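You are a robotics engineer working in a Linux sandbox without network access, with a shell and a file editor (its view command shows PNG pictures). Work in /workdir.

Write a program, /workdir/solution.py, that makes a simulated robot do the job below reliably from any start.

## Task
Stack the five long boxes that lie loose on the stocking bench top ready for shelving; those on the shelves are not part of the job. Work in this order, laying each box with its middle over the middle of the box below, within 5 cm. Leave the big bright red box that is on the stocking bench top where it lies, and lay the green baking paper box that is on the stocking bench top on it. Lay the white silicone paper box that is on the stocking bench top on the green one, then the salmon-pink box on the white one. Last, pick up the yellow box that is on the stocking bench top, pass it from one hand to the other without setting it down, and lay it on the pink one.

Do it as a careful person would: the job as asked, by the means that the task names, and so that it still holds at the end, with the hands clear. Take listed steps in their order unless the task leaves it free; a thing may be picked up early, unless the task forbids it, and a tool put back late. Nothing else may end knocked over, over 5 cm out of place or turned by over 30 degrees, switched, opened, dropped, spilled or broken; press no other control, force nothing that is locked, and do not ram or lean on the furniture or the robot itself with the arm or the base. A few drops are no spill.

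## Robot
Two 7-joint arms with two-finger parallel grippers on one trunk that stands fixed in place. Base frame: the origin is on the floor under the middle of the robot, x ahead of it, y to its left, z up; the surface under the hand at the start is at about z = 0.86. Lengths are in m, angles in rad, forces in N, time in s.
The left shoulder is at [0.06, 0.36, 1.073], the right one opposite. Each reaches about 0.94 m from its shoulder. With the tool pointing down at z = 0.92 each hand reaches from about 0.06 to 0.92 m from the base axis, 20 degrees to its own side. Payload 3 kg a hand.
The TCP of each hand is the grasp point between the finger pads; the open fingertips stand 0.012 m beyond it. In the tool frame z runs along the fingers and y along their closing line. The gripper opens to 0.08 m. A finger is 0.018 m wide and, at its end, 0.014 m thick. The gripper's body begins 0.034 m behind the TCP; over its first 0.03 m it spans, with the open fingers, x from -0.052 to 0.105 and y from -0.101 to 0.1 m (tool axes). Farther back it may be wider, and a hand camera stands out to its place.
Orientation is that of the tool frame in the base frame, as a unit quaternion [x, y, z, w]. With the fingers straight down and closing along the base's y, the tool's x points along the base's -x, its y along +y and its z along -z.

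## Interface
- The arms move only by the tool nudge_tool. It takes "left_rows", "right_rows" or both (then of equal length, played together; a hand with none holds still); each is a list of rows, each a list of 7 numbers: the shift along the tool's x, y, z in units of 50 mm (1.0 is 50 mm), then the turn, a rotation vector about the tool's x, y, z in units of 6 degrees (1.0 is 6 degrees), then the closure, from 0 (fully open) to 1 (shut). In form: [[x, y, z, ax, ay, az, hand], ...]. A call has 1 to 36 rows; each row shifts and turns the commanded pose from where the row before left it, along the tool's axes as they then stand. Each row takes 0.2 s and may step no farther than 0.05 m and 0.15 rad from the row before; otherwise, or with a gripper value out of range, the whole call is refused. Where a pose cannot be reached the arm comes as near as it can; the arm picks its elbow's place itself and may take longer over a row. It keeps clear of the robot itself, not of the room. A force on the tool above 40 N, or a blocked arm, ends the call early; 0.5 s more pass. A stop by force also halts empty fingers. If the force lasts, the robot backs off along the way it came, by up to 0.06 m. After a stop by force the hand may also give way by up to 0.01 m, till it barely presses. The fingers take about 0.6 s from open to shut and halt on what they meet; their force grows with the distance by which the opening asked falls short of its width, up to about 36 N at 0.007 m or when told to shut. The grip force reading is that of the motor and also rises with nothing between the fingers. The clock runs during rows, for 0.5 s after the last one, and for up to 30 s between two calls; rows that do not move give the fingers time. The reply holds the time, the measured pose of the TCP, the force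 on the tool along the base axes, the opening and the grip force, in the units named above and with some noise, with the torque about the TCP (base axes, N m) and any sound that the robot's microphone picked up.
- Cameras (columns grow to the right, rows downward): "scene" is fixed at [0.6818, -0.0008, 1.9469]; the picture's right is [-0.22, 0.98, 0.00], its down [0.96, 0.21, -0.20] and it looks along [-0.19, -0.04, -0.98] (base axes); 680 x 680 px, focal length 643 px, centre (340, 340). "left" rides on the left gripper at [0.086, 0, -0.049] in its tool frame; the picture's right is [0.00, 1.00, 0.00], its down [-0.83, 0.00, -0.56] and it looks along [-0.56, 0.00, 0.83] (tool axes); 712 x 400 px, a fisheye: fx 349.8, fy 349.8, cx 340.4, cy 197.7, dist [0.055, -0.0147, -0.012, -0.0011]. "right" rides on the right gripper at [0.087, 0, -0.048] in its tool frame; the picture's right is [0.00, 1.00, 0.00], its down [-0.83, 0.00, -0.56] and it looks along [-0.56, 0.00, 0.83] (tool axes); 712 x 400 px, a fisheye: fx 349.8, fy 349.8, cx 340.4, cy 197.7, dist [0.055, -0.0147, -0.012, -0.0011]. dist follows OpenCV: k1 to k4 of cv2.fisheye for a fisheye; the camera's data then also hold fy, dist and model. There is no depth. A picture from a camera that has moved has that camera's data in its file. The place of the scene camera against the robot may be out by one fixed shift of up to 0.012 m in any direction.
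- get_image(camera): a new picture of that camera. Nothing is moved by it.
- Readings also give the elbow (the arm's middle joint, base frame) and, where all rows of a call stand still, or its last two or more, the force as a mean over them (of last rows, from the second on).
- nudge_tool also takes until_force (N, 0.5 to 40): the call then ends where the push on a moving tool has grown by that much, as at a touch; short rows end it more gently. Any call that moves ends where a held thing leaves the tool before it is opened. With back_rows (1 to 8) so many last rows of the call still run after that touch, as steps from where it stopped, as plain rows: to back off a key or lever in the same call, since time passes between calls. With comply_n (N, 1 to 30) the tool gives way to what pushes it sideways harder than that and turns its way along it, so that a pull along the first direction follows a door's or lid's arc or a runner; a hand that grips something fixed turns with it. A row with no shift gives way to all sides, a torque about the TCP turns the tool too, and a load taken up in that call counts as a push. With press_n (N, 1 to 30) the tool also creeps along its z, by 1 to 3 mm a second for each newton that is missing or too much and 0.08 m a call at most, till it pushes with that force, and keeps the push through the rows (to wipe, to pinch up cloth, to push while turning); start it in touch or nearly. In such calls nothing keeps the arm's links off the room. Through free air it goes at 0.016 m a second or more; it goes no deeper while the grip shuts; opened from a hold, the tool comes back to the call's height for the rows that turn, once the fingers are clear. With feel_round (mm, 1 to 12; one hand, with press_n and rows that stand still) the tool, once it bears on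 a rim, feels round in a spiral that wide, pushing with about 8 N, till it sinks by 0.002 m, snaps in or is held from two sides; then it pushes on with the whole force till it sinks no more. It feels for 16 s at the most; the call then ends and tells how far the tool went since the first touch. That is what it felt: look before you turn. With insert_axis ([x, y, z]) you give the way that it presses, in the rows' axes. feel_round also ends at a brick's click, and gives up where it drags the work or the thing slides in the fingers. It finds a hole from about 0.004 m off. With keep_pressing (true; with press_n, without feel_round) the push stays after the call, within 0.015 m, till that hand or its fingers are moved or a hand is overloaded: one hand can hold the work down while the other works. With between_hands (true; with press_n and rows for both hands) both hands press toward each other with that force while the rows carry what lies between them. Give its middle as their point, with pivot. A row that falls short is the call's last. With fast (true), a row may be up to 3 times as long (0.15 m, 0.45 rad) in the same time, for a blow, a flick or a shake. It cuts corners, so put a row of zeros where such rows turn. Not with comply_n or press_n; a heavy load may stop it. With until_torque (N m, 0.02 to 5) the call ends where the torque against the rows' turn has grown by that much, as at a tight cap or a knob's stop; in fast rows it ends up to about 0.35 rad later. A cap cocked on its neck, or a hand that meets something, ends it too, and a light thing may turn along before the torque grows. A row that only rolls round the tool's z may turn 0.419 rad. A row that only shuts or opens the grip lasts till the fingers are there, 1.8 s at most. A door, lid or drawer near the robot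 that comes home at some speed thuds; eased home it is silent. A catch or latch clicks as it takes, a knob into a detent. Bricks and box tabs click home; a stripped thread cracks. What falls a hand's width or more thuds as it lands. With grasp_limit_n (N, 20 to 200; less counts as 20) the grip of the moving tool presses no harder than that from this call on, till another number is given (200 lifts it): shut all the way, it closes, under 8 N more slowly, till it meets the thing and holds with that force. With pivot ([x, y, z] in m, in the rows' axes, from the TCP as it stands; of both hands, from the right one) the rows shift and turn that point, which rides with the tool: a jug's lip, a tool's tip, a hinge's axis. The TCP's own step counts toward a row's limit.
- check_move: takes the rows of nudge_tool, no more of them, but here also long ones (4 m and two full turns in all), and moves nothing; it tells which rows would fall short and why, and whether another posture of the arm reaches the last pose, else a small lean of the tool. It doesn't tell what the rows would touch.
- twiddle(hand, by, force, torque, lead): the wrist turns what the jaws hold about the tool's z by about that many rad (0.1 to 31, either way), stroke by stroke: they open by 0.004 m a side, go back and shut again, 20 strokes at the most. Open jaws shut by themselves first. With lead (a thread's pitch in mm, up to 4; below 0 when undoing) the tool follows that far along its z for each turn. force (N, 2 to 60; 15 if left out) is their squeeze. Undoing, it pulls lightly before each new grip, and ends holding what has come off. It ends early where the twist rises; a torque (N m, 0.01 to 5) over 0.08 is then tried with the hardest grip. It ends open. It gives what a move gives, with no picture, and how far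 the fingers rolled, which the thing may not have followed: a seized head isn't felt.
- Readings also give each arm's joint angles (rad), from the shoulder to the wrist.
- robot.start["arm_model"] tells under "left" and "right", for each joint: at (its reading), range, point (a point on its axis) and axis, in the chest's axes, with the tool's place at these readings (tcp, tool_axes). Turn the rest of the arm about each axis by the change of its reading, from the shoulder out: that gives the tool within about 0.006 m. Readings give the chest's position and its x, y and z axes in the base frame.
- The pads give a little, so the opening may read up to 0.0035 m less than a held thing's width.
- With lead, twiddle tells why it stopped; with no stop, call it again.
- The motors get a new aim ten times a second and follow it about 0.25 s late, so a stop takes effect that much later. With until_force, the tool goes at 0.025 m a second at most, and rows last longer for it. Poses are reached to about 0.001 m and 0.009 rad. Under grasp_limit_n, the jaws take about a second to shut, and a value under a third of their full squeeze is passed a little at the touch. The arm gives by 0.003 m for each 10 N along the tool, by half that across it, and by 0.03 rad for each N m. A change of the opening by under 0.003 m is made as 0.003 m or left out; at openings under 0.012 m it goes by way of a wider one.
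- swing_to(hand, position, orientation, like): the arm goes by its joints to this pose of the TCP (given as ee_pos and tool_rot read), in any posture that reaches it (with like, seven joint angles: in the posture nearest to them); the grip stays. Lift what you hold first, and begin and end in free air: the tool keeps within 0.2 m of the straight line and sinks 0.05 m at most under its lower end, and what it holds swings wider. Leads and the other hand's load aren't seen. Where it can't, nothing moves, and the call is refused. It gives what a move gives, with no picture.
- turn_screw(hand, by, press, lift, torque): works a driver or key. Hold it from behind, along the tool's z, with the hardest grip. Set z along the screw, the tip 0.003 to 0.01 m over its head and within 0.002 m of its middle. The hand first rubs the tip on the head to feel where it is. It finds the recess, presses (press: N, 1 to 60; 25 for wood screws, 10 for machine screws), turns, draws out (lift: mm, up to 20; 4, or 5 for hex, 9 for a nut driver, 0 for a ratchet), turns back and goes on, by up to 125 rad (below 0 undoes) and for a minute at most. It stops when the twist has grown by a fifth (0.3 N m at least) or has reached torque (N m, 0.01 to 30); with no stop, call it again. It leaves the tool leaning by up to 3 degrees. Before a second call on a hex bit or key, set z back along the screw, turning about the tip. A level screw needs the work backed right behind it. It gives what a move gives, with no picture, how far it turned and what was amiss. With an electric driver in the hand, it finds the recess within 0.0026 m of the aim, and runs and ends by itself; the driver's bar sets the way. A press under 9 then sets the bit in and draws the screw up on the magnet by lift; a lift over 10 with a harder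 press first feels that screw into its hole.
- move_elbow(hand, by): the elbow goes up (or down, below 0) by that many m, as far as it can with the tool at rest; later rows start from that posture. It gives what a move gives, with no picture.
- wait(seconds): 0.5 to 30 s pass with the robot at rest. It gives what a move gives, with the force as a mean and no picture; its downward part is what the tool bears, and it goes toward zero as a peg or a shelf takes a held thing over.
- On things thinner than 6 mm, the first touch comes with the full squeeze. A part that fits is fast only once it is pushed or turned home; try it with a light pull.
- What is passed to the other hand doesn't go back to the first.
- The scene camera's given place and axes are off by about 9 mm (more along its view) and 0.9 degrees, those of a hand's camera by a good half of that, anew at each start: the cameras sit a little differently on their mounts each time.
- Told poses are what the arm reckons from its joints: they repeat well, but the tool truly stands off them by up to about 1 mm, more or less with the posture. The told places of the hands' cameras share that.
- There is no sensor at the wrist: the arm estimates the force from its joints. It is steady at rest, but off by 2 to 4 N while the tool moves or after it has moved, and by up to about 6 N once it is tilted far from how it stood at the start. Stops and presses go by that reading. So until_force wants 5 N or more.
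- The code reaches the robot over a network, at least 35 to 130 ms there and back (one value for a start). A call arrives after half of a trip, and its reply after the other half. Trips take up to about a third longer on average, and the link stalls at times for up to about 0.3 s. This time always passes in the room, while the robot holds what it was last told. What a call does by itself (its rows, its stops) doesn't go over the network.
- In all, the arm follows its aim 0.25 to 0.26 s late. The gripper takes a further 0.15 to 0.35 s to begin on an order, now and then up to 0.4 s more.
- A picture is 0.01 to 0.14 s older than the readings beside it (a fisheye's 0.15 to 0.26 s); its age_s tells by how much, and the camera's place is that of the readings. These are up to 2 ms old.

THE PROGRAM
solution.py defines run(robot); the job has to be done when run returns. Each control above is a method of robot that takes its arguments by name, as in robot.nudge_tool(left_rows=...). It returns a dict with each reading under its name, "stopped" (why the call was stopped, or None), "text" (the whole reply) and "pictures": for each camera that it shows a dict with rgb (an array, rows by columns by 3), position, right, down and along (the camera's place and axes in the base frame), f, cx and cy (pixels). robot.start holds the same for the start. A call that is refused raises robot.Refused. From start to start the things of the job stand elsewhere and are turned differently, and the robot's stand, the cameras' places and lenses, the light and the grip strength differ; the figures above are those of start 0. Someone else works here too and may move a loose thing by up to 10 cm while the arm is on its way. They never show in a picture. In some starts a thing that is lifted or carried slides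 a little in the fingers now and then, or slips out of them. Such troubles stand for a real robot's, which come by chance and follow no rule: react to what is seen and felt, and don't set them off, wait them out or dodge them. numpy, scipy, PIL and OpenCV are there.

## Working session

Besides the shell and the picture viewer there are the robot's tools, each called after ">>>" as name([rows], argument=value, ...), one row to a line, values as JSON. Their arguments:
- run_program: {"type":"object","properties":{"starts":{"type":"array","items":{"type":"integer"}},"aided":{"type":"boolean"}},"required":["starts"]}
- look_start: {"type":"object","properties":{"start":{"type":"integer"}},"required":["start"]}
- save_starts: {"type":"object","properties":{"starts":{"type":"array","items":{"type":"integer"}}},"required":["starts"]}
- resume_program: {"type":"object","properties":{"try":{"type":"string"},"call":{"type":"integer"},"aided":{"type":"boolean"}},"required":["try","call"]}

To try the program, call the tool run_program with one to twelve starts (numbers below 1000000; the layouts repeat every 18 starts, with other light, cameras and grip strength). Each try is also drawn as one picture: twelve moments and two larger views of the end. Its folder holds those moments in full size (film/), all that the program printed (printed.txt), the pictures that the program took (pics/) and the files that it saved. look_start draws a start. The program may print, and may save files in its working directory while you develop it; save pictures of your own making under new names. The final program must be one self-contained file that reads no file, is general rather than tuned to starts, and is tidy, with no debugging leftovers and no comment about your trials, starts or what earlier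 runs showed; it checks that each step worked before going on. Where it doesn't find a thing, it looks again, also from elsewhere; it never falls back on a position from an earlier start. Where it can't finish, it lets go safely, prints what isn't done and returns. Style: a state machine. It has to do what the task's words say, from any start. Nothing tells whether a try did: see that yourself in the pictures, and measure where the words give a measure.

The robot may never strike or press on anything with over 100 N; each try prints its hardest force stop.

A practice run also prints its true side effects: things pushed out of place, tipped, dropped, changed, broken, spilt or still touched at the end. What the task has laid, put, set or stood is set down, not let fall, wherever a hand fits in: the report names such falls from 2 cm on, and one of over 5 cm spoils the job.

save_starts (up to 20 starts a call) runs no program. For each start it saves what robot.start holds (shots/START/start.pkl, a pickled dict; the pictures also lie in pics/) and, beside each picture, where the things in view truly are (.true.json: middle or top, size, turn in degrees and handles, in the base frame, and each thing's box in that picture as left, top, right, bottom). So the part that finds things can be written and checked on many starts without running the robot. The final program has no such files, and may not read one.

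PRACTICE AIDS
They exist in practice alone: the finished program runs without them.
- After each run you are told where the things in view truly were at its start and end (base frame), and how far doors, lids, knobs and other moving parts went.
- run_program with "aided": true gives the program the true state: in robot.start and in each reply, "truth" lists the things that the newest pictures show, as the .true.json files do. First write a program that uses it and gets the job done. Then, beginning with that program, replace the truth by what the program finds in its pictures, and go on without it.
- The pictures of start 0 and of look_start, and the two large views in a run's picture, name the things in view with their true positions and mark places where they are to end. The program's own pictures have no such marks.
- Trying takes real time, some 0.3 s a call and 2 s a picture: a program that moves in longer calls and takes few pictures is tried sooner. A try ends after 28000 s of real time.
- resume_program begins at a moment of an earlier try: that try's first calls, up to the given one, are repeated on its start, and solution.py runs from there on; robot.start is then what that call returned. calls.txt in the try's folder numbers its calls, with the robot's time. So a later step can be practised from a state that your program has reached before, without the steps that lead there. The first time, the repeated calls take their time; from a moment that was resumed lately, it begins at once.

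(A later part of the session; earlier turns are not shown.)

```bash
cd /workdir && ls -la . src dev && cat src/a_head.py src/b_vision.py
```

```text
.:
total 108
drwxr-xr-x  9 agent agent  4096 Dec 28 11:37 .
drwxr-xr-x 22 root  root   4096 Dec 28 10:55 ..
drwxr-xr-x  2 agent agent  4096 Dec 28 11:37 __pycache__
drwxr-xr-x  2 agent agent  4096 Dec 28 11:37 dev
drwxr-xr-x  2 agent agent  4096 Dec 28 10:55 pics
drwxr-xr-x  8 agent agent  4096 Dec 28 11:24 runs
drwxr-xr-x 60 agent agent  4096 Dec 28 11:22 shots
-rw-r--r--  1 agent agent 70647 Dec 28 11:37 solution.py
drwxr-xr-x  2 agent agent  4096 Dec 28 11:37 src
drwxr-xr-x  3 agent agent  4096 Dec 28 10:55 start0

dev:
total 20192
drwxr-xr-x 2 agent agent    4096 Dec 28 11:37 .
drwxr-xr-x 9 agent agent    4096 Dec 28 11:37 ..
-rw-r--r-- 1 agent agent 3980112 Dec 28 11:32 a.png
-rw-r--r-- 1 agent agent 3238068 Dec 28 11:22 b.png
-rw-r--r-- 1 agent agent    2102 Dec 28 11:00 base.py
-rwxr-xr-x 1 agent agent     222 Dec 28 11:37 build.sh
-rw-r--r-- 1 agent agent   67295 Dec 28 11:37 clean.py
-rw-r--r-- 1 agent agent    1684 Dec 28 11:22 col.py
-rw-r--r-- 1 agent agent     819 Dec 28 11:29 col2.py
-rw-r--r-- 1 agent agent     869 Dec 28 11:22 data.py
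-rw-r--r-- 1 agent agent     769 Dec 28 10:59 list.py
-rw-r--r-- 1 agent agent 4491877 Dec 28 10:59 m0.png
-rw-r--r-- 1 agent agent 4342116 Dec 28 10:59 m1.png
-rw-r--r-- 1 agent agent 4494004 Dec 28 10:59 m2.png
-rw-r--r-- 1 agent agent     736 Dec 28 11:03 mont.py
-rw-r--r-- 1 agent agent     292 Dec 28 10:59 montage.py
-rw-r--r-- 1 agent agent    1287 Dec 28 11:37 t_plan.py
-rw-r--r-- 1 agent agent    1990 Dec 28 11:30 t_scene.py

src:
total 92
drwxr-xr-x 2 agent agent  4096 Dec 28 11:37 .
drwxr-xr-x 9 agent agent  4096 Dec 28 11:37 ..
-rw-r--r-- 1 agent agent  5100 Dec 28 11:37 a_head.py
-rw-r--r-- 1 agent agent 17461 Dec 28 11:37 b_vision.py
-rw-r--r-- 1 agent agent  9088 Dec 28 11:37 c_body.py
-rw-r--r-- 1 agent agent 14177 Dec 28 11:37 d_plan.py
-rw-r--r-- 1 agent agent 21469 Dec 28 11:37 e_job.py
-rw-r--r-- 1 agent agent  3352 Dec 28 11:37 z_dev.py
"""Stack five long boxes on the stocking bench with a two-armed robot.

The boxes are found by fitting their known shapes to the pictures. A state machine moves one
box at a time, checks each step, and plans the next one from what it sees.
"""
from dataclasses import dataclass, replace
from enum import Enum, auto
from itertools import product

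import cv2
import numpy as np
from scipy.spatial.transform import Rotation

BENCH_Z = 0.86
ORDER = ("red", "green", "white", "pink", "yellow")
SIZES = {  # length, and side of the square end
    "red": (0.370, 0.062),
    "green": (0.360, 0.058),
    "white": (0.345, 0.050),
    "pink": (0.320, 0.055),
    "yellow": (0.315, 0.050),
}
HANDS = {"right": -1, "left": 1}  # the sign of y on the hand's own side
UP = np.array([0.0, 0.0, 1.0])
DEG = np.pi / 180


# ---------------------------------------------------------------- geometry

def turn(vector):
    return Rotation.from_rotvec(vector).as_matrix()


def wrap(angle, period=2 * np.pi):
    return (angle + period / 2) % period - period / 2


def ramp(value, zero, one):
    return np.clip((value - zero) / (one - zero), 0.0, 1.0)


def grid(*ranges):
    """All combinations of the given coordinates, one to a row."""
    return np.stack(np.meshgrid(*ranges, indexing="ij"), -1).reshape(-1, len(ranges))


@dataclass(frozen=True, eq=False)
class Frame:
    """A place and three axes. `a @ b` puts b, given in a's axes, where a is given."""
    centre: np.ndarray
    axes: np.ndarray

    @property
    def yaw(self):
        return np.arctan2(self.axes[1, 0], self.axes[0, 0])

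    def world(self, points):
        return self.centre + points @ self.axes.T

    def local(self, points):
        return (points - self.centre) @ self.axes

    def __matmul__(self, other):
        return replace(other, centre=self.world(other.centre), axes=self.axes @ other.axes)

    def inverse(self):
        return Frame(-self.centre @ self.axes, self.axes.T)

    def moved(self, shift):
        return replace(self, centre=self.centre + shift)

    def shifted(self, step):
        """Moved by a shift and a rotation vector, both in its own axes."""
        return replace(self, centre=self.world(np.asarray(step[:3])), axes=self.axes @ turn(step[3:]))

    def near(self, other, distance, angle):
        return (np.linalg.norm(self.centre - other.centre) < distance
                and Rotation.from_matrix(self.axes.T @ other.axes).magnitude() < angle)


@dataclass(frozen=True, eq=False)
class Box(Frame):
    """A box's middle and its axes: along it, across it and up."""
    name: str

    @classmethod
    def flat(cls, name, xy, yaw, foot=BENCH_Z):
        return cls(np.array([xy[0], xy[1], foot + SIZES[name][1] / 2]), turn(yaw * UP), name)

    @property
    def half(self):
        length, side = SIZES[self.name]
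        return np.array([length, side, side]) / 2

    @property
    def slope(self):
        return np.arccos(min(1.0, self.axes[2, 2]))

    @property
    def top(self):
        return self.centre[2] + self.half[2]

    @property
    def foot(self):
        return self.centre[2] - self.half[2]

    def reversed(self):
        return self.shifted([0, 0, 0, 0, 0, np.pi])

    def corners(self):
        return self.world(grid([-1, 1], [-1, 1], [-1, 1]) * self.half)

    def underside(self):
        return self.world(grid(np.linspace(-1, 1, 13), [-1, 0, 1], [-1]) * self.half)

    def beside(self, points):
        """How far the points lie outside the box's outline, seen from above."""
        flat = (points[..., :2] - self.centre[:2]) @ turn(self.yaw * UP)[:2, :2]
        over = np.abs(flat) - self.half[:2]
        return np.linalg.norm(np.maximum(over, 0), axis=-1) + np.minimum(over.max(-1), 0)

    def above(self, points):
        """How far the points lie over the top face."""
        along = np.clip(self.local(points)[..., 0], -self.half[0], self.half[0])
        return points[..., 2] - self.top - along * self.axes[2, 0]

    def hides(self, eye, points, margin):
        """Which of the points the box, grown by the margin, hides from the eye."""
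        start = self.local(eye)
        rays = self.local(points) - start + 1e-9
        low, high = (-self.half - margin - start) / rays, (self.half + margin - start) / rays
        enter, leave = np.minimum(low, high).max(-1), np.maximum(low, high).min(-1)
        return (enter < leave) & (enter < 1) & (leave > 0)

    def carrying(self, name):
        """Where that box belongs on this one."""
        return Box.flat(name, self.centre, self.yaw, self.top)

    def bears(self, other):
        """Whether the other box rests on this one, in any way."""
        return other.centre[2] > self.centre[2] + 0.012 and self.beside(other.underside()).min() < -0.005

    def bears_squarely(self, other):
        along, across, _ = self.local(other.centre)
        return (abs(other.foot - self.top) < 0.012 and other.slope < 4 * DEG and abs(along) < 0.03
                and abs(across) < 0.014 and abs(wrap(other.yaw - self.yaw, np.pi)) < 10 * DEG)


class Setback(Exception):
    """A step did not work out."""


# ---------------------------------------------------------------- seeing

# How far a box may be from its guess: along, across, up, roll, pitch, yaw. Zero holds it fixed.
LYING = np.array([0.02, 0.02, 0.0, 0.0, 0.0, 5 * DEG])
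LEVEL = np.array([0.02, 0.02, 0.015, 0.0, 0.0, 5 * DEG])
ANYHOW = np.array([0.02, 0.02, 0.02, 0.0, 5 * DEG, 5 * DEG])
HELD = np.array([0.02, 0.002, 0.01, 0.0, 5 * DEG, 1 * DEG])
# How far a camera may be from its told place and axes.
SCENE_MOUNT = np.array([0.012, 0.012, 0.018, 0.9 * DEG, 0.9 * DEG, 0.9 * DEG])
HAND_MOUNT = np.array([0.004, 0.004, 0.006, 0.5 * DEG, 0.5 * DEG, 0.5 * DEG])
# The mix of red, green and blue in which a box's outline stands out.
EDGE_MIX = {"red": (1, -1, 0), "green": (-0.5, 1, -0.5), "white": (-0.3, 0, 1.3),
            "pink": (1, -1, 0), "yellow": (0.3, 0.7, -1)}


def sample(image, pixels):
    """The image's values at pixel coordinates, which come in an array of any shape."""
    flat = pixels.reshape(-1, 2).astype(np.float32) - 0.5
    padded = np.zeros((-(-max(len(flat), 1) // 1000) * 1000, 2), np.float32)
    padded[:len(flat)] = flat
    values = cv2.remap(image, padded.reshape(-1, 1000, 2), None, cv2.INTER_LINEAR,
                       borderMode=cv2.BORDER_REPLICATE)
    values = values.reshape(-1, *image.shape[2:])[:len(flat)]
    return values.reshape(*pixels.shape[:-1], *image.shape[2:])


class Camera:
    """What is learnt about a camera: its error of place and axes, and the bench's colour in it."""

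    def __init__(self, name):
        self.slack = SCENE_MOUNT if name == "scene" else HAND_MOUNT
        self.error = np.zeros(6)
        self.bench = None


class View:
    """One picture, with the balls that stand for the robot's parts as they were at the time."""

    def __init__(self, camera, picture, balls):
        self.camera, self.lens, self.balls = camera, picture, balls
        self.told = Frame(np.asarray(picture["position"]),
                          np.column_stack([picture["right"], picture["down"], picture["along"]]))
        rgb = np.asarray(picture["rgb"], np.float32)
        self.size = np.array(rgb.shape[1::-1])
        smooth = cv2.GaussianBlur(rgb, (0, 0), 1.2)
        self._learn_bench(smooth)
        self.rgb = cv2.GaussianBlur(rgb, (0, 0), 0.7) / camera.bench
        self.tone = np.log((smooth + 8) / (camera.bench + 8))

    def _learn_bench(self, image):
        """Take the commonest pale colour in the bench's plane as the bench's own."""
        points = grid(np.arange(0.45, 0.87, 0.012), np.arange(-0.55, 0.5, 0.012), [BENCH_Z])
        colours = sample(image, self.project(points[self.shows(points)]))
        pale = colours[(colours.min(1) > 0.65 * colours.max(1)) & (colours.max(1) > 90)]
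        if len(pale) > 150 and len(pale) > 0.35 * len(colours):
            self.camera.bench = np.median(pale, 0)
        elif self.camera.bench is None:
            self.camera.bench = np.percentile(image.reshape(-1, 3), 70, axis=0)

    def frame(self):
        true = self.told.shifted(self.camera.error)
        return true.centre, true.axes

    def project(self, points):
        eye, axes = self.frame()
        rays = (points - eye) @ axes
        lens = self.lens
        if lens.get("model") == "fisheye":
            radius = np.hypot(rays[..., 0], rays[..., 1]) + 1e-12
            angle = np.minimum(np.arctan2(radius, rays[..., 2]), 1.3)
            scale = angle * np.polyval([*lens["dist"][::-1], 1], angle ** 2) / radius
        else:
            scale = 1 / np.maximum(rays[..., 2], 1e-6)
        focal = [lens["f"], lens.get("fy", lens["f"])]
        return rays[..., :2] * scale[..., None] * focal + [lens["cx"], lens["cy"]]

    def shows(self, points, boxes=()):
        """Which of the points are in the picture, hidden neither by the robot nor by the boxes."""
        eye, axes = self.frame()
        pixels = self.project(points)
        far = np.linalg.norm(points - eye, axis=-1)
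        rays = (points - eye) / far[..., None]
        seen = ((pixels > 3) & (pixels < self.size - 3)).all(-1) & (rays @ axes[:, 2] > 0.5)
        for *centre, radius in self.balls:
            depth = rays @ (centre - eye)
            off = np.sum((centre - eye) ** 2) - depth ** 2
            seen &= ~((off < radius ** 2) & (depth > 0) & (depth - radius < far))
        for box in boxes:
            seen &= ~box.hides(eye, points, 0.004)
        return seen

    def likeness(self, name, points):
        """How much the picture at the points looks like that box, or like the bench: 0 to 1."""
        red, green, blue = np.moveaxis(sample(self.tone, self.project(points)), -1, 0)
        warm, lemon = red - green, green - blue
        hue, strength = np.arctan2(lemon, warm) / DEG, np.hypot(warm, lemon)
        if name == "red":
            return ramp(warm, 0.04, 0.14) * ramp(hue, 26, 16) * ramp(red, -0.45, -0.25)
        if name == "pink":
            return (ramp(warm, 0.03, 0.09) * ramp(warm, 0.85, 0.6) * ramp(red, -0.25, -0.05)
                    * ramp(warm / (strength + 1e-6), 0.15, 0.3))
        if name == "green":
            return ramp(-warm, 0.04, 0.12) * ramp(lemon, 0.0, 0.06)
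        if name == "yellow":
            return ramp(lemon, 0.03, 0.12) * ramp(np.abs(hue - 80), 24, 17) * ramp(red, -0.45, -0.25)
        if name == "white":
            return ramp(blue, 0.0, 0.18) * ramp(blue - red, 0.01, 0.06) * ramp(strength, 0.25, 0.17)
        if name == "glare":
            return ramp(green, 0.1, 0.2) * ramp(strength, 0.25, 0.17)
        return ramp(strength, 0.13, 0.08) * ramp(green, -0.5, -0.35) * ramp(blue - red, 0.07, 0.04)


def search(view, guess, radius, swing, others=(), count=1):
    """The best matches for a box at the guess's height, within a radius and a turn of the guess.

    Each comes with a score: the share of its top face that shows its colour, less what speaks
    against it. Glare and white print speak neither for nor against.
    """
    cell = 0.004 if radius < 0.3 else 0.005
    pad = int(0.24 / cell)
    steps = np.arange(-int(radius / cell) - pad, int(radius / cell) + pad + 1) * cell
    points = grid(guess.centre[0] + steps, guess.centre[1] + steps, [guess.top])
    seen = view.shows(points, others)
    like, unlike = np.zeros((2, len(points)), np.float32)
    like[seen] = view.likeness(guess.name, points[seen])
    unlike[seen] = (1 - like[seen]) * (1 - view.likeness("glare", points[seen]))
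    like, unlike = like.reshape(len(steps), -1), unlike.reshape(len(steps), -1)
    eye = view.frame()[0]

    def patch(corners):
        mask = np.zeros((2 * pad + 1, 2 * pad + 1), np.uint8)
        pixels = ((corners[:, :2] - guess.centre[:2]) / cell + pad)[:, ::-1]
        cv2.fillConvexPoly(mask, cv2.convexHull(np.int32(pixels * 16)), 1, shift=4)
        return mask

    def grown(mask, cells):
        return cv2.dilate(mask, np.ones((2 * cells + 1, 2 * cells + 1), np.uint8)).astype(np.float32)

    yaws = guess.yaw + np.linspace(-swing, swing, 2 * round(swing / (3 * DEG)) + 1)
    scores = []
    for yaw in yaws:
        corners = Box.flat(guess.name, guess.centre, yaw, guess.foot).corners()
        outline = patch(eye + (corners - eye) * ((eye[2] - guess.top) / (eye[2] - corners[:, 2:])))
        face, ring = grown(patch(corners), 0), grown(outline, 5) - grown(outline, 1)
        scores.append((cv2.matchTemplate(like, face - 2.0 * ring, cv2.TM_CCORR)
                       - cv2.matchTemplate(unlike, 0.6 * face, cv2.TM_CCORR)) / face.sum())
    scores = np.reshape(scores, (len(yaws), -1))
    best_yaws, scores = yaws[scores.argmax(0)], scores.max(0)
    places = guess.centre[:2] + grid(steps[pad:-pad], steps[pad:-pad])
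    scores -= 0.03 * np.linalg.norm(places - guess.centre[:2], axis=1) / radius
    matches = []
    for _ in range(count):
        best = scores.argmax()
        matches.append((Box.flat(guess.name, places[best], best_yaws[best], guess.foot), float(scores[best])))
        scores[matches[-1][0].beside(places) < 0.02] = -np.inf
    return matches


@dataclass
class Outline:
    """Points of a box's edges (in its own axes) and where one view shows them."""
    view: View
    name: str
    points: np.ndarray
    pixels: np.ndarray
    normals: np.ndarray  # outward, scaled so that a misfit of 1 is as large as the noise
    sought: np.ndarray  # all the points that were looked for

    def misfit(self, box):
        return np.sum((self.view.project(box.world(self.points)) - self.pixels) * self.normals, -1)


def edge_points(view, box, others):
    """Points on the box's visible outline, their pixels, outward normals and pixels per metre.

    The white box's sides are as grey as the bench, so the rim of its top face stands in.
    """
    half = box.half
    eye = box.local(view.frame()[0])
    points, tangents, outwards = [], [], []
    for (along, first, second), a, b in product(((0, 1, 2), (1, 0, 2), (2, 0, 1)), (-1, 1), (-1, 1)):
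        faces = a * eye[first] > half[first], b * eye[second] > half[second]
        on_top = second == 2 and b == 1
        if not ((on_top and faces[1]) if box.name == "white" else faces[0] != faces[1]):
            continue
        edge = np.zeros((int(half[along] / 0.0035), 3))
        edge[:, along] = np.linspace(-1, 1, len(edge)) * (half[along] - 0.007)
        edge[:, first], edge[:, second] = a * half[first], b * half[second]
        outward = a * np.eye(3)[first] if faces[1] else b * np.eye(3)[second]
        points += list(edge)
        tangents += [np.eye(3)[along]] * len(edge)
        outwards += [outward] * len(edge)
    points, tangents, outwards = (np.reshape(rows, (-1, 3)) for rows in (points, tangents, outwards))
    seen = view.shows(box.world(points), others)
    points, tangents, outwards = points[seen], tangents[seen], outwards[seen]
    pixels = view.project(box.world(points))
    tangent = view.project(box.world(points + 1e-4 * tangents)) - pixels
    normals = tangent[:, ::-1] * [1, -1] / np.linalg.norm(tangent, axis=1, keepdims=True)
    outward = view.project(box.world(points + 1e-4 * outwards)) - pixels
    normals *= np.sign(np.sum(normals * outward, 1))[:, None]
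    scale = view.lens["f"] / np.linalg.norm(points - eye, axis=1)
    return points, pixels, normals, scale


def trace(view, box, reach, others=()):
    """Look for the box's outline in the view, up to `reach` metres from where it should be."""
    points, pixels, normals, scale = edge_points(view, box, others)
    step = np.clip(reach * scale / 12, 0.25, 4.0)
    offsets = np.arange(-13, 14) * step[:, None]
    spread = np.maximum(step, 1.0)[:, None, None]
    image = view.rgb @ np.float32(EDGE_MIX[box.name])
    centres = pixels[:, None] + offsets[..., None] * normals[:, None]
    drop = np.zeros(offsets.shape)
    for sideways, depth in product((-1.5, 0, 1.5), (0.7, 1.7)):
        line = centres + sideways * (normals[:, ::-1] * [1, -1])[:, None]
        across = depth * spread * normals[:, None]
        drop += (sample(image, line - across) - sample(image, line + across)) / 6
    rows, peak = np.arange(len(points)), drop[:, 1:-1].argmax(1) + 1
    before, at, after = drop[rows, peak - 1], drop[rows, peak], drop[rows, peak + 1]
    shift = offsets[rows, peak] + step * (after - before) / np.maximum(4 * at - 2 * before - 2 * after, 1e-6)
    found = (at > 0.05) & (at >= before) & (at >= after)
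    pixels = pixels + shift[:, None] * normals
    normals = normals / (0.6 + 0.0003 * scale[:, None])
    return Outline(view, box.name, points[found], pixels[found], normals[found], points)


def adjust(guesses, outlines, slack, cameras=(), start=None, tolerance=1.0):
    """The boxes that fit the outlines best; the given cameras' errors are fitted with them."""
    names = list(guesses)
    sigma = np.concatenate([slack] * len(names) + [camera.slack for camera in cameras])

    def unpack(x):
        parts = (x * sigma).reshape(-1, 6)
        for camera, error in zip(cameras, parts[len(names):]):
            camera.error = error
        return {name: guesses[name].shifted(part) for name, part in zip(names, parts)}

    def misfits(x):
        boxes = unpack(x)
        return np.concatenate([outline.misfit(boxes[outline.name]) for outline in outlines])

    x = np.zeros(len(sigma)) if start is None else start
    for widening in (16, 8, 4, 2, 1, 1) if start is None else (2, 1, 1):
        misfit = misfits(x)
        slopes = np.zeros((len(misfit), len(x)))
        for i in np.flatnonzero(sigma):
            slopes[:, i] = (misfits(x + 1e-3 * np.eye(len(x))[i]) - misfit) / 1e-3
        weights = 0.3 / (1 + (misfit / (tolerance * widening)) ** 2) / tolerance ** 2
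        x = x - np.linalg.solve(slopes.T * weights @ slopes + np.eye(len(x)), slopes.T * weights @ misfit + x)
    return unpack(x), x


@dataclass
class Fit:
    """A box fitted to pictures, and how well they bear it out."""
    box: Box
    outlines: list
    sides: int      # points of the long edges that were found where the box puts them
    ends: int       # the same for the edges of its ends
    support: float  # the share of such points among those looked for, the ends weighing more


def fit(guess, views, slack, others=(), reaches=(0.010, 0.005, 0.003)):
    """Fit a box to its outline in the views, starting from a guess."""
    box, x = guess, np.zeros(6)
    for reach in reaches:
        outlines = [trace(view, box, reach, others) for view in views]
        boxes, x = adjust({guess.name: guess}, outlines, slack, start=x, tolerance=reach / 0.003)
        box = boxes[guess.name]

    def tally(points):
        on_end = np.abs(points[:, 0]) > box.half[0] - 1e-6
        return np.array([np.sum(~on_end), np.sum(on_end)])

    found, sought = np.zeros((2, 2), int)
    for outline in outlines:
        found += tally(outline.points[np.abs(outline.misfit(box)) < 2.2])
        sought += tally(outline.sought)
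    return Fit(box, outlines, *found, found @ [1, 4] / max(1, sought @ [1, 4]))


def find(view, guess, radius, swing, slack, others=(), more_views=()):
    """Search a view for a box and fit it. Returns the fit and its merit, or None and 0."""
    best, best_merit = None, 0.0
    for match, score in search(view, guess, radius, swing, others, 3 if radius > 0.3 else 1):
        if score > 0.15:
            found = fit(match, [view, *more_views], slack, others)
            merit = score * found.support ** 2
            if found.support > 0.5 and found.sides > 30 and merit > best_merit:
                best, best_merit = found, merit
    return best, best_merit


def fit_held(guess, tcp, view):
    """How a held box has sunk and tipped in the fingers, from the picture of that hand's camera."""
    image = view.rgb @ np.float32(EDGE_MIX[guess.name])

    def slid(sink, tip):
        hinge = Frame(tcp, guess.axes)
        return hinge.shifted([0, 0, -sink, 0, tip, 0]) @ hinge.inverse() @ guess

    def contrast(box):
        _, pixels, normals, scale = edge_points(view, box, ())
        across = 0.0015 * scale[:, None] * normals
        drop = sample(image, pixels - across) - sample(image, pixels + across)
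        return np.clip(drop, -0.1, 0.25).sum() / (len(drop) + 6)

    options = [slid(*move) for move in product(np.arange(-0.006, 0.022, 0.003), np.arange(-14, 15, 2) * DEG)]
    return fit(max(options, key=contrast), [view], HELD, reaches=(0.003, 0.002, 0.0015))


class Bench:
    """A map of the bench top: where it is bare, and where other things than the boxes stand."""
    CELL = 0.005
    XS, YS = np.arange(0.15, 1.2, CELL), np.arange(-0.95, 0.9, CELL)

    def __init__(self, view, boxes):
        self.eye = view.frame()[0]
        points = grid(self.XS, self.YS, [BENCH_Z])

        def image(mask):
            return np.uint8(mask).reshape(len(self.XS), -1)

        def opened(mask):
            return cv2.morphologyEx(mask, cv2.MORPH_OPEN, np.ones((3, 3), np.uint8))

        seen = view.shows(points)
        plain = view.likeness("bench", points) > 0.5
        pale = plain | (view.likeness("glare", points) > 0.5) | (view.likeness("white", points) > 0.5)
        boxed = image(np.any([box.hides(self.eye, points, 0.018) for box in boxes], axis=0))
        bare = opened(image(plain & seen))
        _, labels, stats, _ = cv2.connectedComponentsWithStats(bare | boxed)
        bare &= labels == 1 + stats[1:, cv2.CC_STAT_AREA].argmax()
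        top = cv2.fillConvexPoly(np.zeros_like(bare), cv2.convexHull(cv2.findNonZero(bare)), 1)
        free = 1 - opened(1 - (bare | boxed & top))
        clutter = opened(image(seen & ~pale) & top & (1 - boxed))
        self.to_edge, self.to_taken, self.to_clutter = (
            cv2.distanceTransform(np.pad(mask[1:-1, 1:-1], 1), cv2.DIST_L2, 5) * self.CELL
            for mask in (top, free, 1 - clutter))

    def _read(self, distances, points):
        return sample(distances, (points[..., 1::-1] - [self.YS[0], self.XS[0]]) / self.CELL + 0.5)

    def inland(self, points):
        """How far the points are from the edge of the bench."""
        return self._read(self.to_edge, points)

    def room(self, points):
        """How far the bench is bare around the points, the five boxes apart."""
        return self._read(self.to_taken, points)

    def cluttered(self, points):
        """Which of the points may lie in one of the other things on the bench."""
        behind = self.eye + (points - self.eye) * ((self.eye[2] - BENCH_Z) / (self.eye[2] - points[..., 2:]))
        return self._read(self.to_clutter, behind) < 0.008
```

```bash
cd /workdir && cat src/c_body.py src/d_plan.py
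```

```text
# ---------------------------------------------------------------- the robot's body

FULL_OPENING = 0.08
GRIP_LIMIT = 20    # N; the cartons give way under a harder grip
ARM_LENGTH = 0.719   # from the shoulder to the wrist
WRIST_OFFSET = 0.088  # from the wrist to the tool's z axis
HAND_LENGTH = 0.207  # from there to the TCP
DOWN = np.diag([1.0, -1.0, -1.0])


def other_hand(hand):
    return "left" if hand == "right" else "right"


def shoulder(hand):
    return np.array([0.06, HANDS[hand] * 0.36, 1.073])


def upright_tool(position, yaw):
    return Frame(np.array(position, float), turn(yaw * UP) @ DOWN)


def parking(hand):
    """Out of the scene camera's way, with the hand's camera looking across the bench."""
    return upright_tool([0.37, HANDS[hand] * 0.58, 1.2], HANDS[hand] * 90 * DEG)


def reach_left(hand, tool):
    """How much farther the arm could stretch."""
    x, y, z = tool.local(shoulder(hand))
    return ARM_LENGTH - np.hypot(np.hypot(x, y) - WRIST_OFFSET, z + HAND_LENGTH)


def within_reach(hand, tool, spare=0.008):
    """The pose, drawn level towards the shoulder as far as need be."""
    for _ in range(3):
        inward = (shoulder(hand) - tool.centre) * [1, 1, 0]
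        tool = tool.moved(inward / np.linalg.norm(inward) * max(0.0, spare - reach_left(hand, tool)))
    return tool


def wrist_twist(hand, tool):
    """The tool's yaw at which the last joint is in the middle of its range, and the turn from it."""
    x, y, _ = tool.centre - shoulder(hand)
    middle = np.arctan2(y, x) + HANDS[hand] * 135 * DEG
    return middle, wrap(tool.yaw - middle)


def hand_points(hand, tool, opening):
    """Points on the undersides of the fingers, the gripper, its camera, the wrist and the forearm."""
    fingers = [[x, side * (opening / 2 + thickness), z] for x, side, (thickness, z) in
               product((-0.01, 0.01), (-1, 1), ((0, 0.012), (0.014, 0.012), (0.02, -0.012), (0.027, -0.03)))]
    body = grid([-0.03, 0.03], np.linspace(-0.102, 0.102, 9), [-0.034])
    fittings = grid([-0.052, 0.07, 0.105], [-0.016, 0.016], [-0.035])
    back = (shoulder(hand) - tool.centre) * [1, 1, 0]
    back /= np.linalg.norm(back)
    arm = grid(np.arange(0.04, 0.35, 0.05), [-0.08, -0.04, 0, 0.04, 0.08, 0.12])
    arm = (tool.world(np.array([0, 0, -HAND_LENGTH])) + arm[:, :1] * back
           + arm[:, 1:] * HANDS[hand] * np.cross(UP, back) + (0.15 * arm[:, :1] - 0.085) * UP)
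    return np.vstack([tool.world(np.vstack([fingers, body, fittings])), arm])


def clearance(points, boxes):
    """The least distance by which the points pass beside or over the boxes."""
    return min((np.maximum(box.beside(points), box.above(points)).min() for box in boxes), default=1.0)


def joint_frames(model, readings, hand):
    """A point on each joint's axis, and the axis, in the base frame."""
    axes, origin = np.array(readings["chest axes"]).T, np.array(readings["chest position"])
    frames = []
    for angle, rest, point, axis in zip(readings[f"{hand}_joint angles"], model["at"], model["point"], model["axis"]):
        frames.append((origin + axes @ point, axes @ axis))
        axes = axes @ turn((angle - rest) * np.array(axis))
        origin = frames[-1][0] - axes @ point
    return frames


def pose_numbers(hand, tool):
    """Place, yaw and lean. The yaw is unwrapped so that no straight blend passes the joint's stop."""
    yaw = sum(wrist_twist(hand, tool))
    lean = Rotation.from_matrix(upright_tool(tool.centre, yaw).axes.T @ tool.axes).as_rotvec()
    return np.r_[tool.centre, yaw, lean]


def numbers_pose(numbers):
    return upright_tool(numbers[:3], numbers[3]).shifted([0, 0, 0, *numbers[4:]])


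class Arms:
    """The robot's controls, by poses instead of rows."""

    def __init__(self, robot):
        self.robot = robot
        self.readings = robot.start
        self.models = robot.start["arm_model"]
        self.cameras = {name: Camera(name) for name in ("scene", *HANDS)}
        self.aims = {hand: self.tool(hand) for hand in HANDS}
        self.closure = dict.fromkeys(HANDS, 0.0)

    def tool(self, hand):
        return Frame(np.array(self.readings[f"{hand}_ee_pos"]),
                     Rotation.from_quat(self.readings[f"{hand}_tool_rot"]).as_matrix())

    def opening(self, hand):
        return self.readings[f"{hand}_gripper_width"]

    def holds(self, hand, name):
        return (self.readings[f"{hand}_grasp_force"] > 6
                and abs(self.opening(hand) - SIZES[name][1] + 0.001) < 0.007)

    def look(self, camera):
        return self.view(camera, self.robot.get_image(camera=camera))

    def view(self, camera, reply):
        return View(self.cameras[camera], reply["pictures"][camera], self._balls(camera))

    def _balls(self, camera):
        """Balls (x, y, z, radius) that cover the parts of the robot that the camera may see."""
        balls = []

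        def limb(start, end, radius):
            count = int(np.linalg.norm(end - start) / (0.6 * radius)) + 2
            balls.extend([*centre, radius] for centre in np.linspace(start, end, count))

        for hand, side in HANDS.items():
            tool, finger = self.tool(hand), self.opening(hand) / 2 + 0.008
            parts = [([0, y * finger, 0.003], [0, y * (finger + 0.01), -0.035], 0.016) for y in (-1, 1)]
            if hand != camera:
                parts += [([0, -0.08, -0.065], [0, 0.08, -0.065], 0.045),
                          ([-0.035, 0, -0.05], [0.095, 0, -0.055], 0.028),
                          ([0, 0, -0.11], [0, 0, -0.26], 0.062),
                          ([0, 0, -0.13], [0, side * 0.06, -0.13], 0.05)]
                frames = joint_frames(self.models[hand], self.readings, hand)
                elbow, (wrist, hinge) = frames[3][0], frames[5]
                bulge = -side * 0.075 * hinge
                limb(shoulder(hand), elbow, 0.10)
                limb(elbow, (elbow + wrist) / 2, 0.09)
                limb((elbow + wrist + bulge) / 2, wrist + bulge, 0.075)
                limb(wrist + bulge, wrist, 0.07)
                limb(wrist, tool.world(np.array([0, 0, -HAND_LENGTH])), 0.07)
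            for start, end, radius in parts:
                limb(*tool.world(np.array([start, end])), radius)
        return np.array(balls)

    def _nudge(self, hand, rows, **options):
        try:
            self.readings = self.robot.nudge_tool(**{f"{hand}_rows": rows}, grasp_limit_n=GRIP_LIMIT, **options)
        except self.robot.Refused as refusal:
            raise Setback(f"the {hand} arm refused a move: {refusal}") from refusal
        return self.readings["stopped"]

    def set_opening(self, hand, opening):
        self.closure[hand] = 1 - opening / FULL_OPENING
        for _ in range(3):
            self._nudge(hand, [[0.0] * 6 + [self.closure[hand]]] * 2)
            if abs(self.opening(hand) - opening) < 0.004 or (not opening and self.readings[f"{hand}_grasp_force"] > 10):
                break

    def follow(self, hand, poses, step=0.045, **options):
        """Move through the poses, starting and ending gently. Returns why it stopped, or None."""
        pose = self.aims[hand]
        numbers = np.array([pose_numbers(hand, each) for each in (pose, *poses)])
        legs = np.diff(numbers, axis=0)
        turning = np.abs(legs[:, 3]) + np.linalg.norm(legs[:, 4:], axis=1)
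        spans = np.maximum(np.linalg.norm(legs[:, :3], axis=1) / step, turning / (3 * step)) + 1e-6
        marks = np.r_[0, np.cumsum(spans)]
        count = int(marks[-1]) + 3
        paces = np.minimum(np.minimum(np.arange(1, count + 1), np.arange(count, 0, -1)), 3)
        rows = []
        for mark in np.cumsum(paces) / paces.sum() * marks[-1]:
            after = numbers_pose(np.array([np.interp(mark, marks, column) for column in numbers.T]))
            change = pose.inverse() @ after
            rotation = Rotation.from_matrix(change.axes).as_rotvec()
            rows.append([*map(float, np.r_[change.centre / 0.05, rotation / (6 * DEG)]), self.closure[hand]])
            pose = after
        rows.append([0.0] * 6 + [self.closure[hand]])
        for first in range(0, len(rows), 36):
            stopped = self._nudge(hand, rows[first:first + 36], **options)
            if stopped:
                break
        on_aim = not stopped and self.tool(hand).near(pose, 0.004, 2 * DEG)
        self.aims[hand] = pose if on_aim else self.tool(hand)
        return stopped

    def move(self, hand, poses, step=0.045):
        """Move through the poses in free air."""
        stopped = self.follow(hand, poses, step)
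        if not stopped and not self.tool(hand).near(poses[-1], 0.005, 2 * DEG):
            stopped = self.follow(hand, poses[-1:], step)
        if stopped or not self.tool(hand).near(poses[-1], 0.012, 4 * DEG):
            raise Setback(f"the {hand} hand did not get there: {stopped or 'it fell short'}")

    def feel(self, hand, pose, force, step):
        """Move straight towards the pose till something is touched. Returns whether it was."""
        stopped = self.follow(hand, [pose], step, until_force=force)
        return bool(stopped)


# ---------------------------------------------------------------- planning

PASS_TILT = 8 * DEG     # both wrists lean outward, so that the fingers can be close together
GIVER_OFFSET = 0.056    # from the middle of the box; much more, and it tips in the fingers
TAKER_OFFSET = 0.048
PASS_FOOT = BENCH_Z + 0.07
CARRY_FOOT = BENCH_Z + 0.045
CLUTTER_TOP = BENCH_Z + 0.10


@dataclass(frozen=True)
class Grip:
    """How a hand takes a box from above, with its fingers on the long sides."""
    way: int            # whether the hand's camera lies along the box's axis (1) or against it (-1)
    offset: float       # of the fingers from the box's middle, towards the camera
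    depth: float        # of the TCP under the box's top
    opening: float      # of the fingers before they shut
    tilt: float = 0.0   # of the wrist towards the camera
    lean: float = 0.0   # of the wrist across the box; the box follows as the fingers shut

    def tool(self, box):
        axes = turn([self.lean, 0, 0]) @ np.diag([self.way, -self.way, -1]) @ turn([0, -self.tilt, 0])
        return box @ Frame(np.array([self.way * self.offset, 0, box.half[2] - self.depth]), axes)

    def shut(self):
        return replace(self, lean=0.0)

    @property
    def cost(self):
        return (30 * abs(self.offset) + 100 * (0.023 - self.depth) + 60 * (FULL_OPENING - self.opening)
                + 4 * abs(self.tilt) + 5 * abs(self.lean))


def grips(name, giving=False):
    """The ways to take a box, the most secure first."""
    openings = (FULL_OPENING, SIZES[name][1] + 0.012)
    leans = np.array([0, -5, 5, -11, 11]) * DEG
    if giving:
        ways = product((1, -1), [GIVER_OFFSET], [0.019], openings, [PASS_TILT], leans)
    else:
        offsets = (0, -0.02, 0.02, -0.038, 0.038)
        ways = [*product((1, -1), offsets, (0.023, 0.015), openings, [0], leans),
                *product((1, -1), offsets, [0.018], openings, (-PASS_TILT, PASS_TILT), [0])]
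    return sorted((Grip(*way) for way in ways), key=lambda grip: grip.cost)


def taker_grip(giver_grip):
    return Grip(-giver_grip.way, TAKER_OFFSET, giver_grip.depth, FULL_OPENING, PASS_TILT)


@dataclass
class Errand:
    """One box to be taken somewhere."""
    name: str
    hand: str
    grip: Grip
    goal: Box
    cost: float
    stacking: bool = False
    meeting: Box = None  # where it is passed to the other hand, if it is


def stack_of(boxes):
    """The boxes that lie as they should, from the bottom up."""
    stack = [boxes["red"]]
    for name in ORDER[1:]:
        if name not in boxes or not stack[-1].bears_squarely(boxes[name]):
            break
        stack.append(boxes[name])
    return stack


def apart_from(boxes, *names):
    return [box for name, box in boxes.items() if name not in names]


class Planner:
    """Chooses the next errand, and the ways that the hands go."""

    def __init__(self, bench):
        self.bench = bench
        self.failed = []  # poses of the tool that did not work out

    def pose_cost(self, hand, tool, opening, obstacles, gap_needed=0.005):
        spare = min(reach_left(hand, tool), reach_left(hand, tool.moved(0.03 * UP)))
        if spare < 0.008 or abs(wrist_twist(hand, tool)[1]) > 140 * DEG:
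            return np.inf
        points = hand_points(hand, tool, opening)
        gap = clearance(points, obstacles) - gap_needed
        if gap < 0:
            return np.inf
        low = points[points[:, 2] < CLUTTER_TOP]
        return (2 * ramp(gap, 0.012, 0) + ramp(spare, 0.035, 0.008) + 0.15 * self.bench.cluttered(low).sum()
                + 0.3 * abs(wrap(tool.yaw - HANDS[hand] * 90 * DEG))
                + 2 * sum(tool.near(failed, 0.012, 4 * DEG) for failed in self.failed))

    def best_end(self, hand, grip, start, goal, obstacles):
        """Which way round the hand lays the box at the goal, and at what cost."""
        yaw = pose_numbers(hand, grip.tool(start))[3]
        options = []
        for end in (goal, goal.reversed()):
            tool = grip.shut().tool(end)
            swing = abs(pose_numbers(hand, tool)[3] - yaw)
            options.append((self.pose_cost(hand, tool, grip.opening, obstacles) + 0.4 * swing, end))
        return min(options, key=lambda option: option[0])

    def carry(self, box, goal, obstacles, hands=HANDS):
        """The best errand that takes the box to the goal in one hand, or None."""
        best, best_cost = None, np.inf
        for hand in hands:
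            if min(reach_left(hand, upright_tool(end.centre, 0)) for end in (box, goal)) < -0.08:
                continue
            for grip in grips(box.name):
                if grip.cost >= best_cost:
                    break
                cost = grip.cost + self.pose_cost(hand, grip.tool(box), grip.opening, obstacles)
                if cost < best_cost:
                    end_cost, end = self.best_end(hand, grip, box, goal, obstacles)
                    if cost + end_cost < best_cost:
                        best_cost = cost + end_cost
                        best = Errand(box.name, hand, grip, end, best_cost)
        return best

    def meeting_place(self, box, goal, obstacles):
        """A place low over the bare bench where both hands can hold the box, lying along y."""
        grip = Grip(1, GIVER_OFFSET, 0.019, FULL_OPENING, PASS_TILT)
        options = []
        for xy in grid(np.arange(0.38, 0.68, 0.03), np.arange(-0.2, 0.36, 0.04)):
            place = Box.flat(box.name, xy, 90 * DEG, PASS_FOOT)
            cost = (np.linalg.norm(xy - box.centre[:2]) + np.linalg.norm(xy - goal.centre[:2]) + abs(xy[1])
                    + 2 * ramp(self.bench.inland(place.centre), 0.12, 0.02)
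                    + ramp(self.bench.room(place.underside()).min(), 0.03, 0)
                    + 2 * ramp(min(other.beside(place.underside()).min() for other in obstacles), 0.10, 0))
            options.append((cost, place))
        for _, place in sorted(options, key=lambda option: option[0]):
            right = taker_grip(grip).tool(place)
            tools = (("left", grip.tool(place)), ("right", right), ("right", right.moved([0, -0.08, 0.1])))
            if clearance(place.underside(), obstacles) > 0.03 and all(
                    self.pose_cost(hand, tool, FULL_OPENING, obstacles, 0.025) < np.inf for hand, tool in tools):
                return place
        return None

    def hand_over(self, box, goal, obstacles):
        """The best errand that takes the box to the goal through both hands, or None."""
        place = self.meeting_place(box, goal, obstacles)
        errands = []
        for hand, grip in product(HANDS, grips(box.name, giving=True) if place else ()):
            meeting = place if grip.way == HANDS[hand] else place.reversed()
            cost = grip.cost + self.pose_cost(hand, grip.tool(box), grip.opening, obstacles)
            swing = pose_numbers(hand, grip.tool(box))[3] - pose_numbers(hand, grip.tool(meeting))[3]
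            end_cost, end = self.best_end(other_hand(hand), taker_grip(grip), meeting, goal, obstacles)
            errands.append(Errand(box.name, hand, grip, end, cost + 0.4 * abs(swing) + end_cost, meeting=meeting))
        return min((errand for errand in errands if errand.cost < np.inf), key=lambda errand: errand.cost, default=None)

    def can_take(self, box, obstacles):
        return not any(box.bears(other) for other in obstacles) and any(
            self.pose_cost(hand, grip.tool(box), grip.opening, obstacles) < np.inf
            for hand, grip in product(HANDS, grips(box.name)))

    def free_spots(self, box, obstacles, stack):
        """Places on the bare bench for the box, clear of the stack at its full height; the best first."""
        tower = Box.flat("red", stack.centre, stack.yaw, BENCH_Z + 0.25)
        places = grid(np.arange(0.36, 0.88, 0.02), np.arange(-0.7, 0.5, 0.02), [BENCH_Z])
        spots = []
        for yaw in np.arange(0, 180, 15) * DEG:
            shape = Box.flat(box.name, (0, 0), yaw)
            feet = places[:, None] + shape.underside() * [1, 1, 0]
            jaws = places[:, None] + grid([-0.03, 0.03], np.linspace(-0.1, 0.1, 5), [0]) @ shape.axes.T
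            room = self.bench.room(feet).min(1)
            gap = np.min([other.beside(feet).min(1) for other in obstacles], axis=0)
            head_room = tower.beside(jaws).min(1)
            costs = (np.linalg.norm(places[:, :2] - box.centre[:2], axis=1)
                     + 0.5 * np.linalg.norm(places[:, :2] - stack.centre[:2], axis=1)
                     + 0.15 * abs(wrap(yaw - box.yaw, np.pi)) + 0.1 * abs(wrap(yaw - stack.yaw, np.pi))
                     + 0.15 * (ramp(room, 0.05, 0.015) + ramp(gap, 0.08, 0.035) + ramp(head_room, 0.05, 0.015)
                               + ramp(self.bench.inland(places), 0.12, 0.04)))
            good = (room > 0.015) & (gap > 0.035) & (head_room > 0.015)
            spots += [(cost, place, yaw) for cost, place in zip(costs[good], places[good])]
        spots.sort(key=lambda spot: spot[0])
        return (Box.flat(box.name, place, yaw) for _, place, yaw in spots)

    def set_aside(self, box, boxes, to_pass):
        """An errand that lays the box where it is in no one's way and can be stacked from, or None."""
        obstacles = apart_from(boxes, box.name)
        pile = [boxes["red"]]
        for name in ORDER[1:ORDER.index(box.name) + 1]:
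            pile.append(pile[-1].carrying(name))
        goal = pile.pop()
        middle = grips(box.name)[:2]

        def suits(hand, spot, around):
            return min(self.pose_cost(hand, grip.tool(spot), grip.opening, around) for grip in middle) < 1.0

        takers = [hand for hand in HANDS if self.carry(box, box, obstacles, [hand])]
        layers = [hand for hand in HANDS if self.carry(goal, goal, pile, [hand])]
        pickers = [other_hand(hand) for hand in layers] if to_pass and box.name == ORDER[-1] else layers
        for spot in self.free_spots(box, obstacles, boxes["red"]) if takers and pickers else ():
            if (any(suits(hand, spot, obstacles) for hand in takers)
                    and any(suits(hand, spot, obstacles + pile) for hand in pickers)):
                errand = self.carry(box, spot, obstacles, takers)
                if errand:
                    return errand
        return None

    def next_errand(self, boxes, to_pass):
        """The next box onto the stack; or first, whatever has to be moved for that. None if stuck."""
        stack = stack_of(boxes)
        box = boxes[ORDER[len(stack)]]
        goal = stack[-1].carrying(box.name)
        obstacles = apart_from(boxes, box.name)
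        loose = [other for other in obstacles if other not in stack]
        on_top = [other for other in loose if any(below.bears(other) for below in (box, *stack))]
        if on_top:
            return self.set_aside(max(on_top, key=lambda other: other.top), boxes, to_pass)
        for other in loose:
            later = apart_from({**boxes, box.name: goal}, other.name)
            if not self.can_take(other, later) and self.can_take(other, apart_from(boxes, other.name)):
                errand = self.set_aside(other, boxes, to_pass)
                if errand:
                    return errand
        errand = (self.hand_over if to_pass and box.name == ORDER[-1] else self.carry)(box, goal, obstacles)
        if errand:
            return replace(errand, stacking=True)
        if self.can_take(box, obstacles):
            return self.set_aside(box, boxes, to_pass)
        for other in loose:
            if self.can_take(box, apart_from(boxes, box.name, other.name)):
                return self.set_aside(other, boxes, to_pass)
        return self.set_aside(stack[-1], boxes, to_pass) if len(stack) > 1 else None

    def route(self, hand, start, goal, obstacles, held=None):
        """Poses from start to goal: straight as seen from above, and as high as it takes."""
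        ends = np.array([pose_numbers(hand, start), pose_numbers(hand, goal)])
        length = np.linalg.norm(ends[1, :2] - ends[0, :2]) + 0.2 * abs(ends[1, 3] - ends[0, 3])
        numbers = np.linspace(*ends, int(length / 0.012) + 2)
        if held is not None:
            numbers[:, 2] = BENCH_Z
        side_gap, top_gap = (0.025, 0.025) if held is not None else (0.04, 0.04)
        marks = np.linspace(0, length, len(numbers))
        for _ in range(2):
            poses = [within_reach(hand, numbers_pose(row)) for row in numbers]
            needed = []
            for pose in poses:
                points = hand_points(hand, pose, FULL_OPENING)
                if held is not None:
                    points = np.vstack([points, (pose @ held).underside()])
                lifts = [0.0, CARRY_FOOT - points[:, 2].min(), *(CLUTTER_TOP - points[self.bench.cluttered(points), 2])]
                for box in obstacles:
                    lifts.extend(top_gap - box.above(points[box.beside(points) < side_gap]))
                needed.append(pose.centre[2] + max(lifts))
            numbers[:, 2] = np.max(needed - 3 * np.abs(marks[:, None] - marks), axis=1)
        return [within_reach(hand, numbers_pose(row)) for row in numbers] + [goal]

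    def side_step(self, hand, held, start, goal, obstacles):
        """Where the held box waits beside the stack, so that it is over the stack's edge only briefly."""
        options = []
        for side in (-0.16, -0.13, 0.13, 0.16):
            place = goal.shifted([0, side, 0, 0, 0, 0]).moved(0.025 * UP)
            tool = place @ held.inverse()
            beneath = [box for box in obstacles if box.foot < BENCH_Z + 0.03]
            cost = (np.linalg.norm(place.centre[:2] - start.centre[:2]) - 2 * abs(side)
                    + 0.5 * (goal.local(start.centre)[1] * side < -0.008)
                    + 0.6 * ramp(self.bench.inland(place.centre), 0.06, 0.0)
                    + 0.3 * ramp(min(box.beside(place.underside()).min() for box in beneath), 0.02, 0)
                    + 0.6 * self.bench.cluttered(place.underside()).any()
                    + 5 * max(0.0, 0.02 - reach_left(hand, tool)))
            options.append((cost, within_reach(hand, tool, 0.015)))
        return min(options, key=lambda option: option[0])[1]
```

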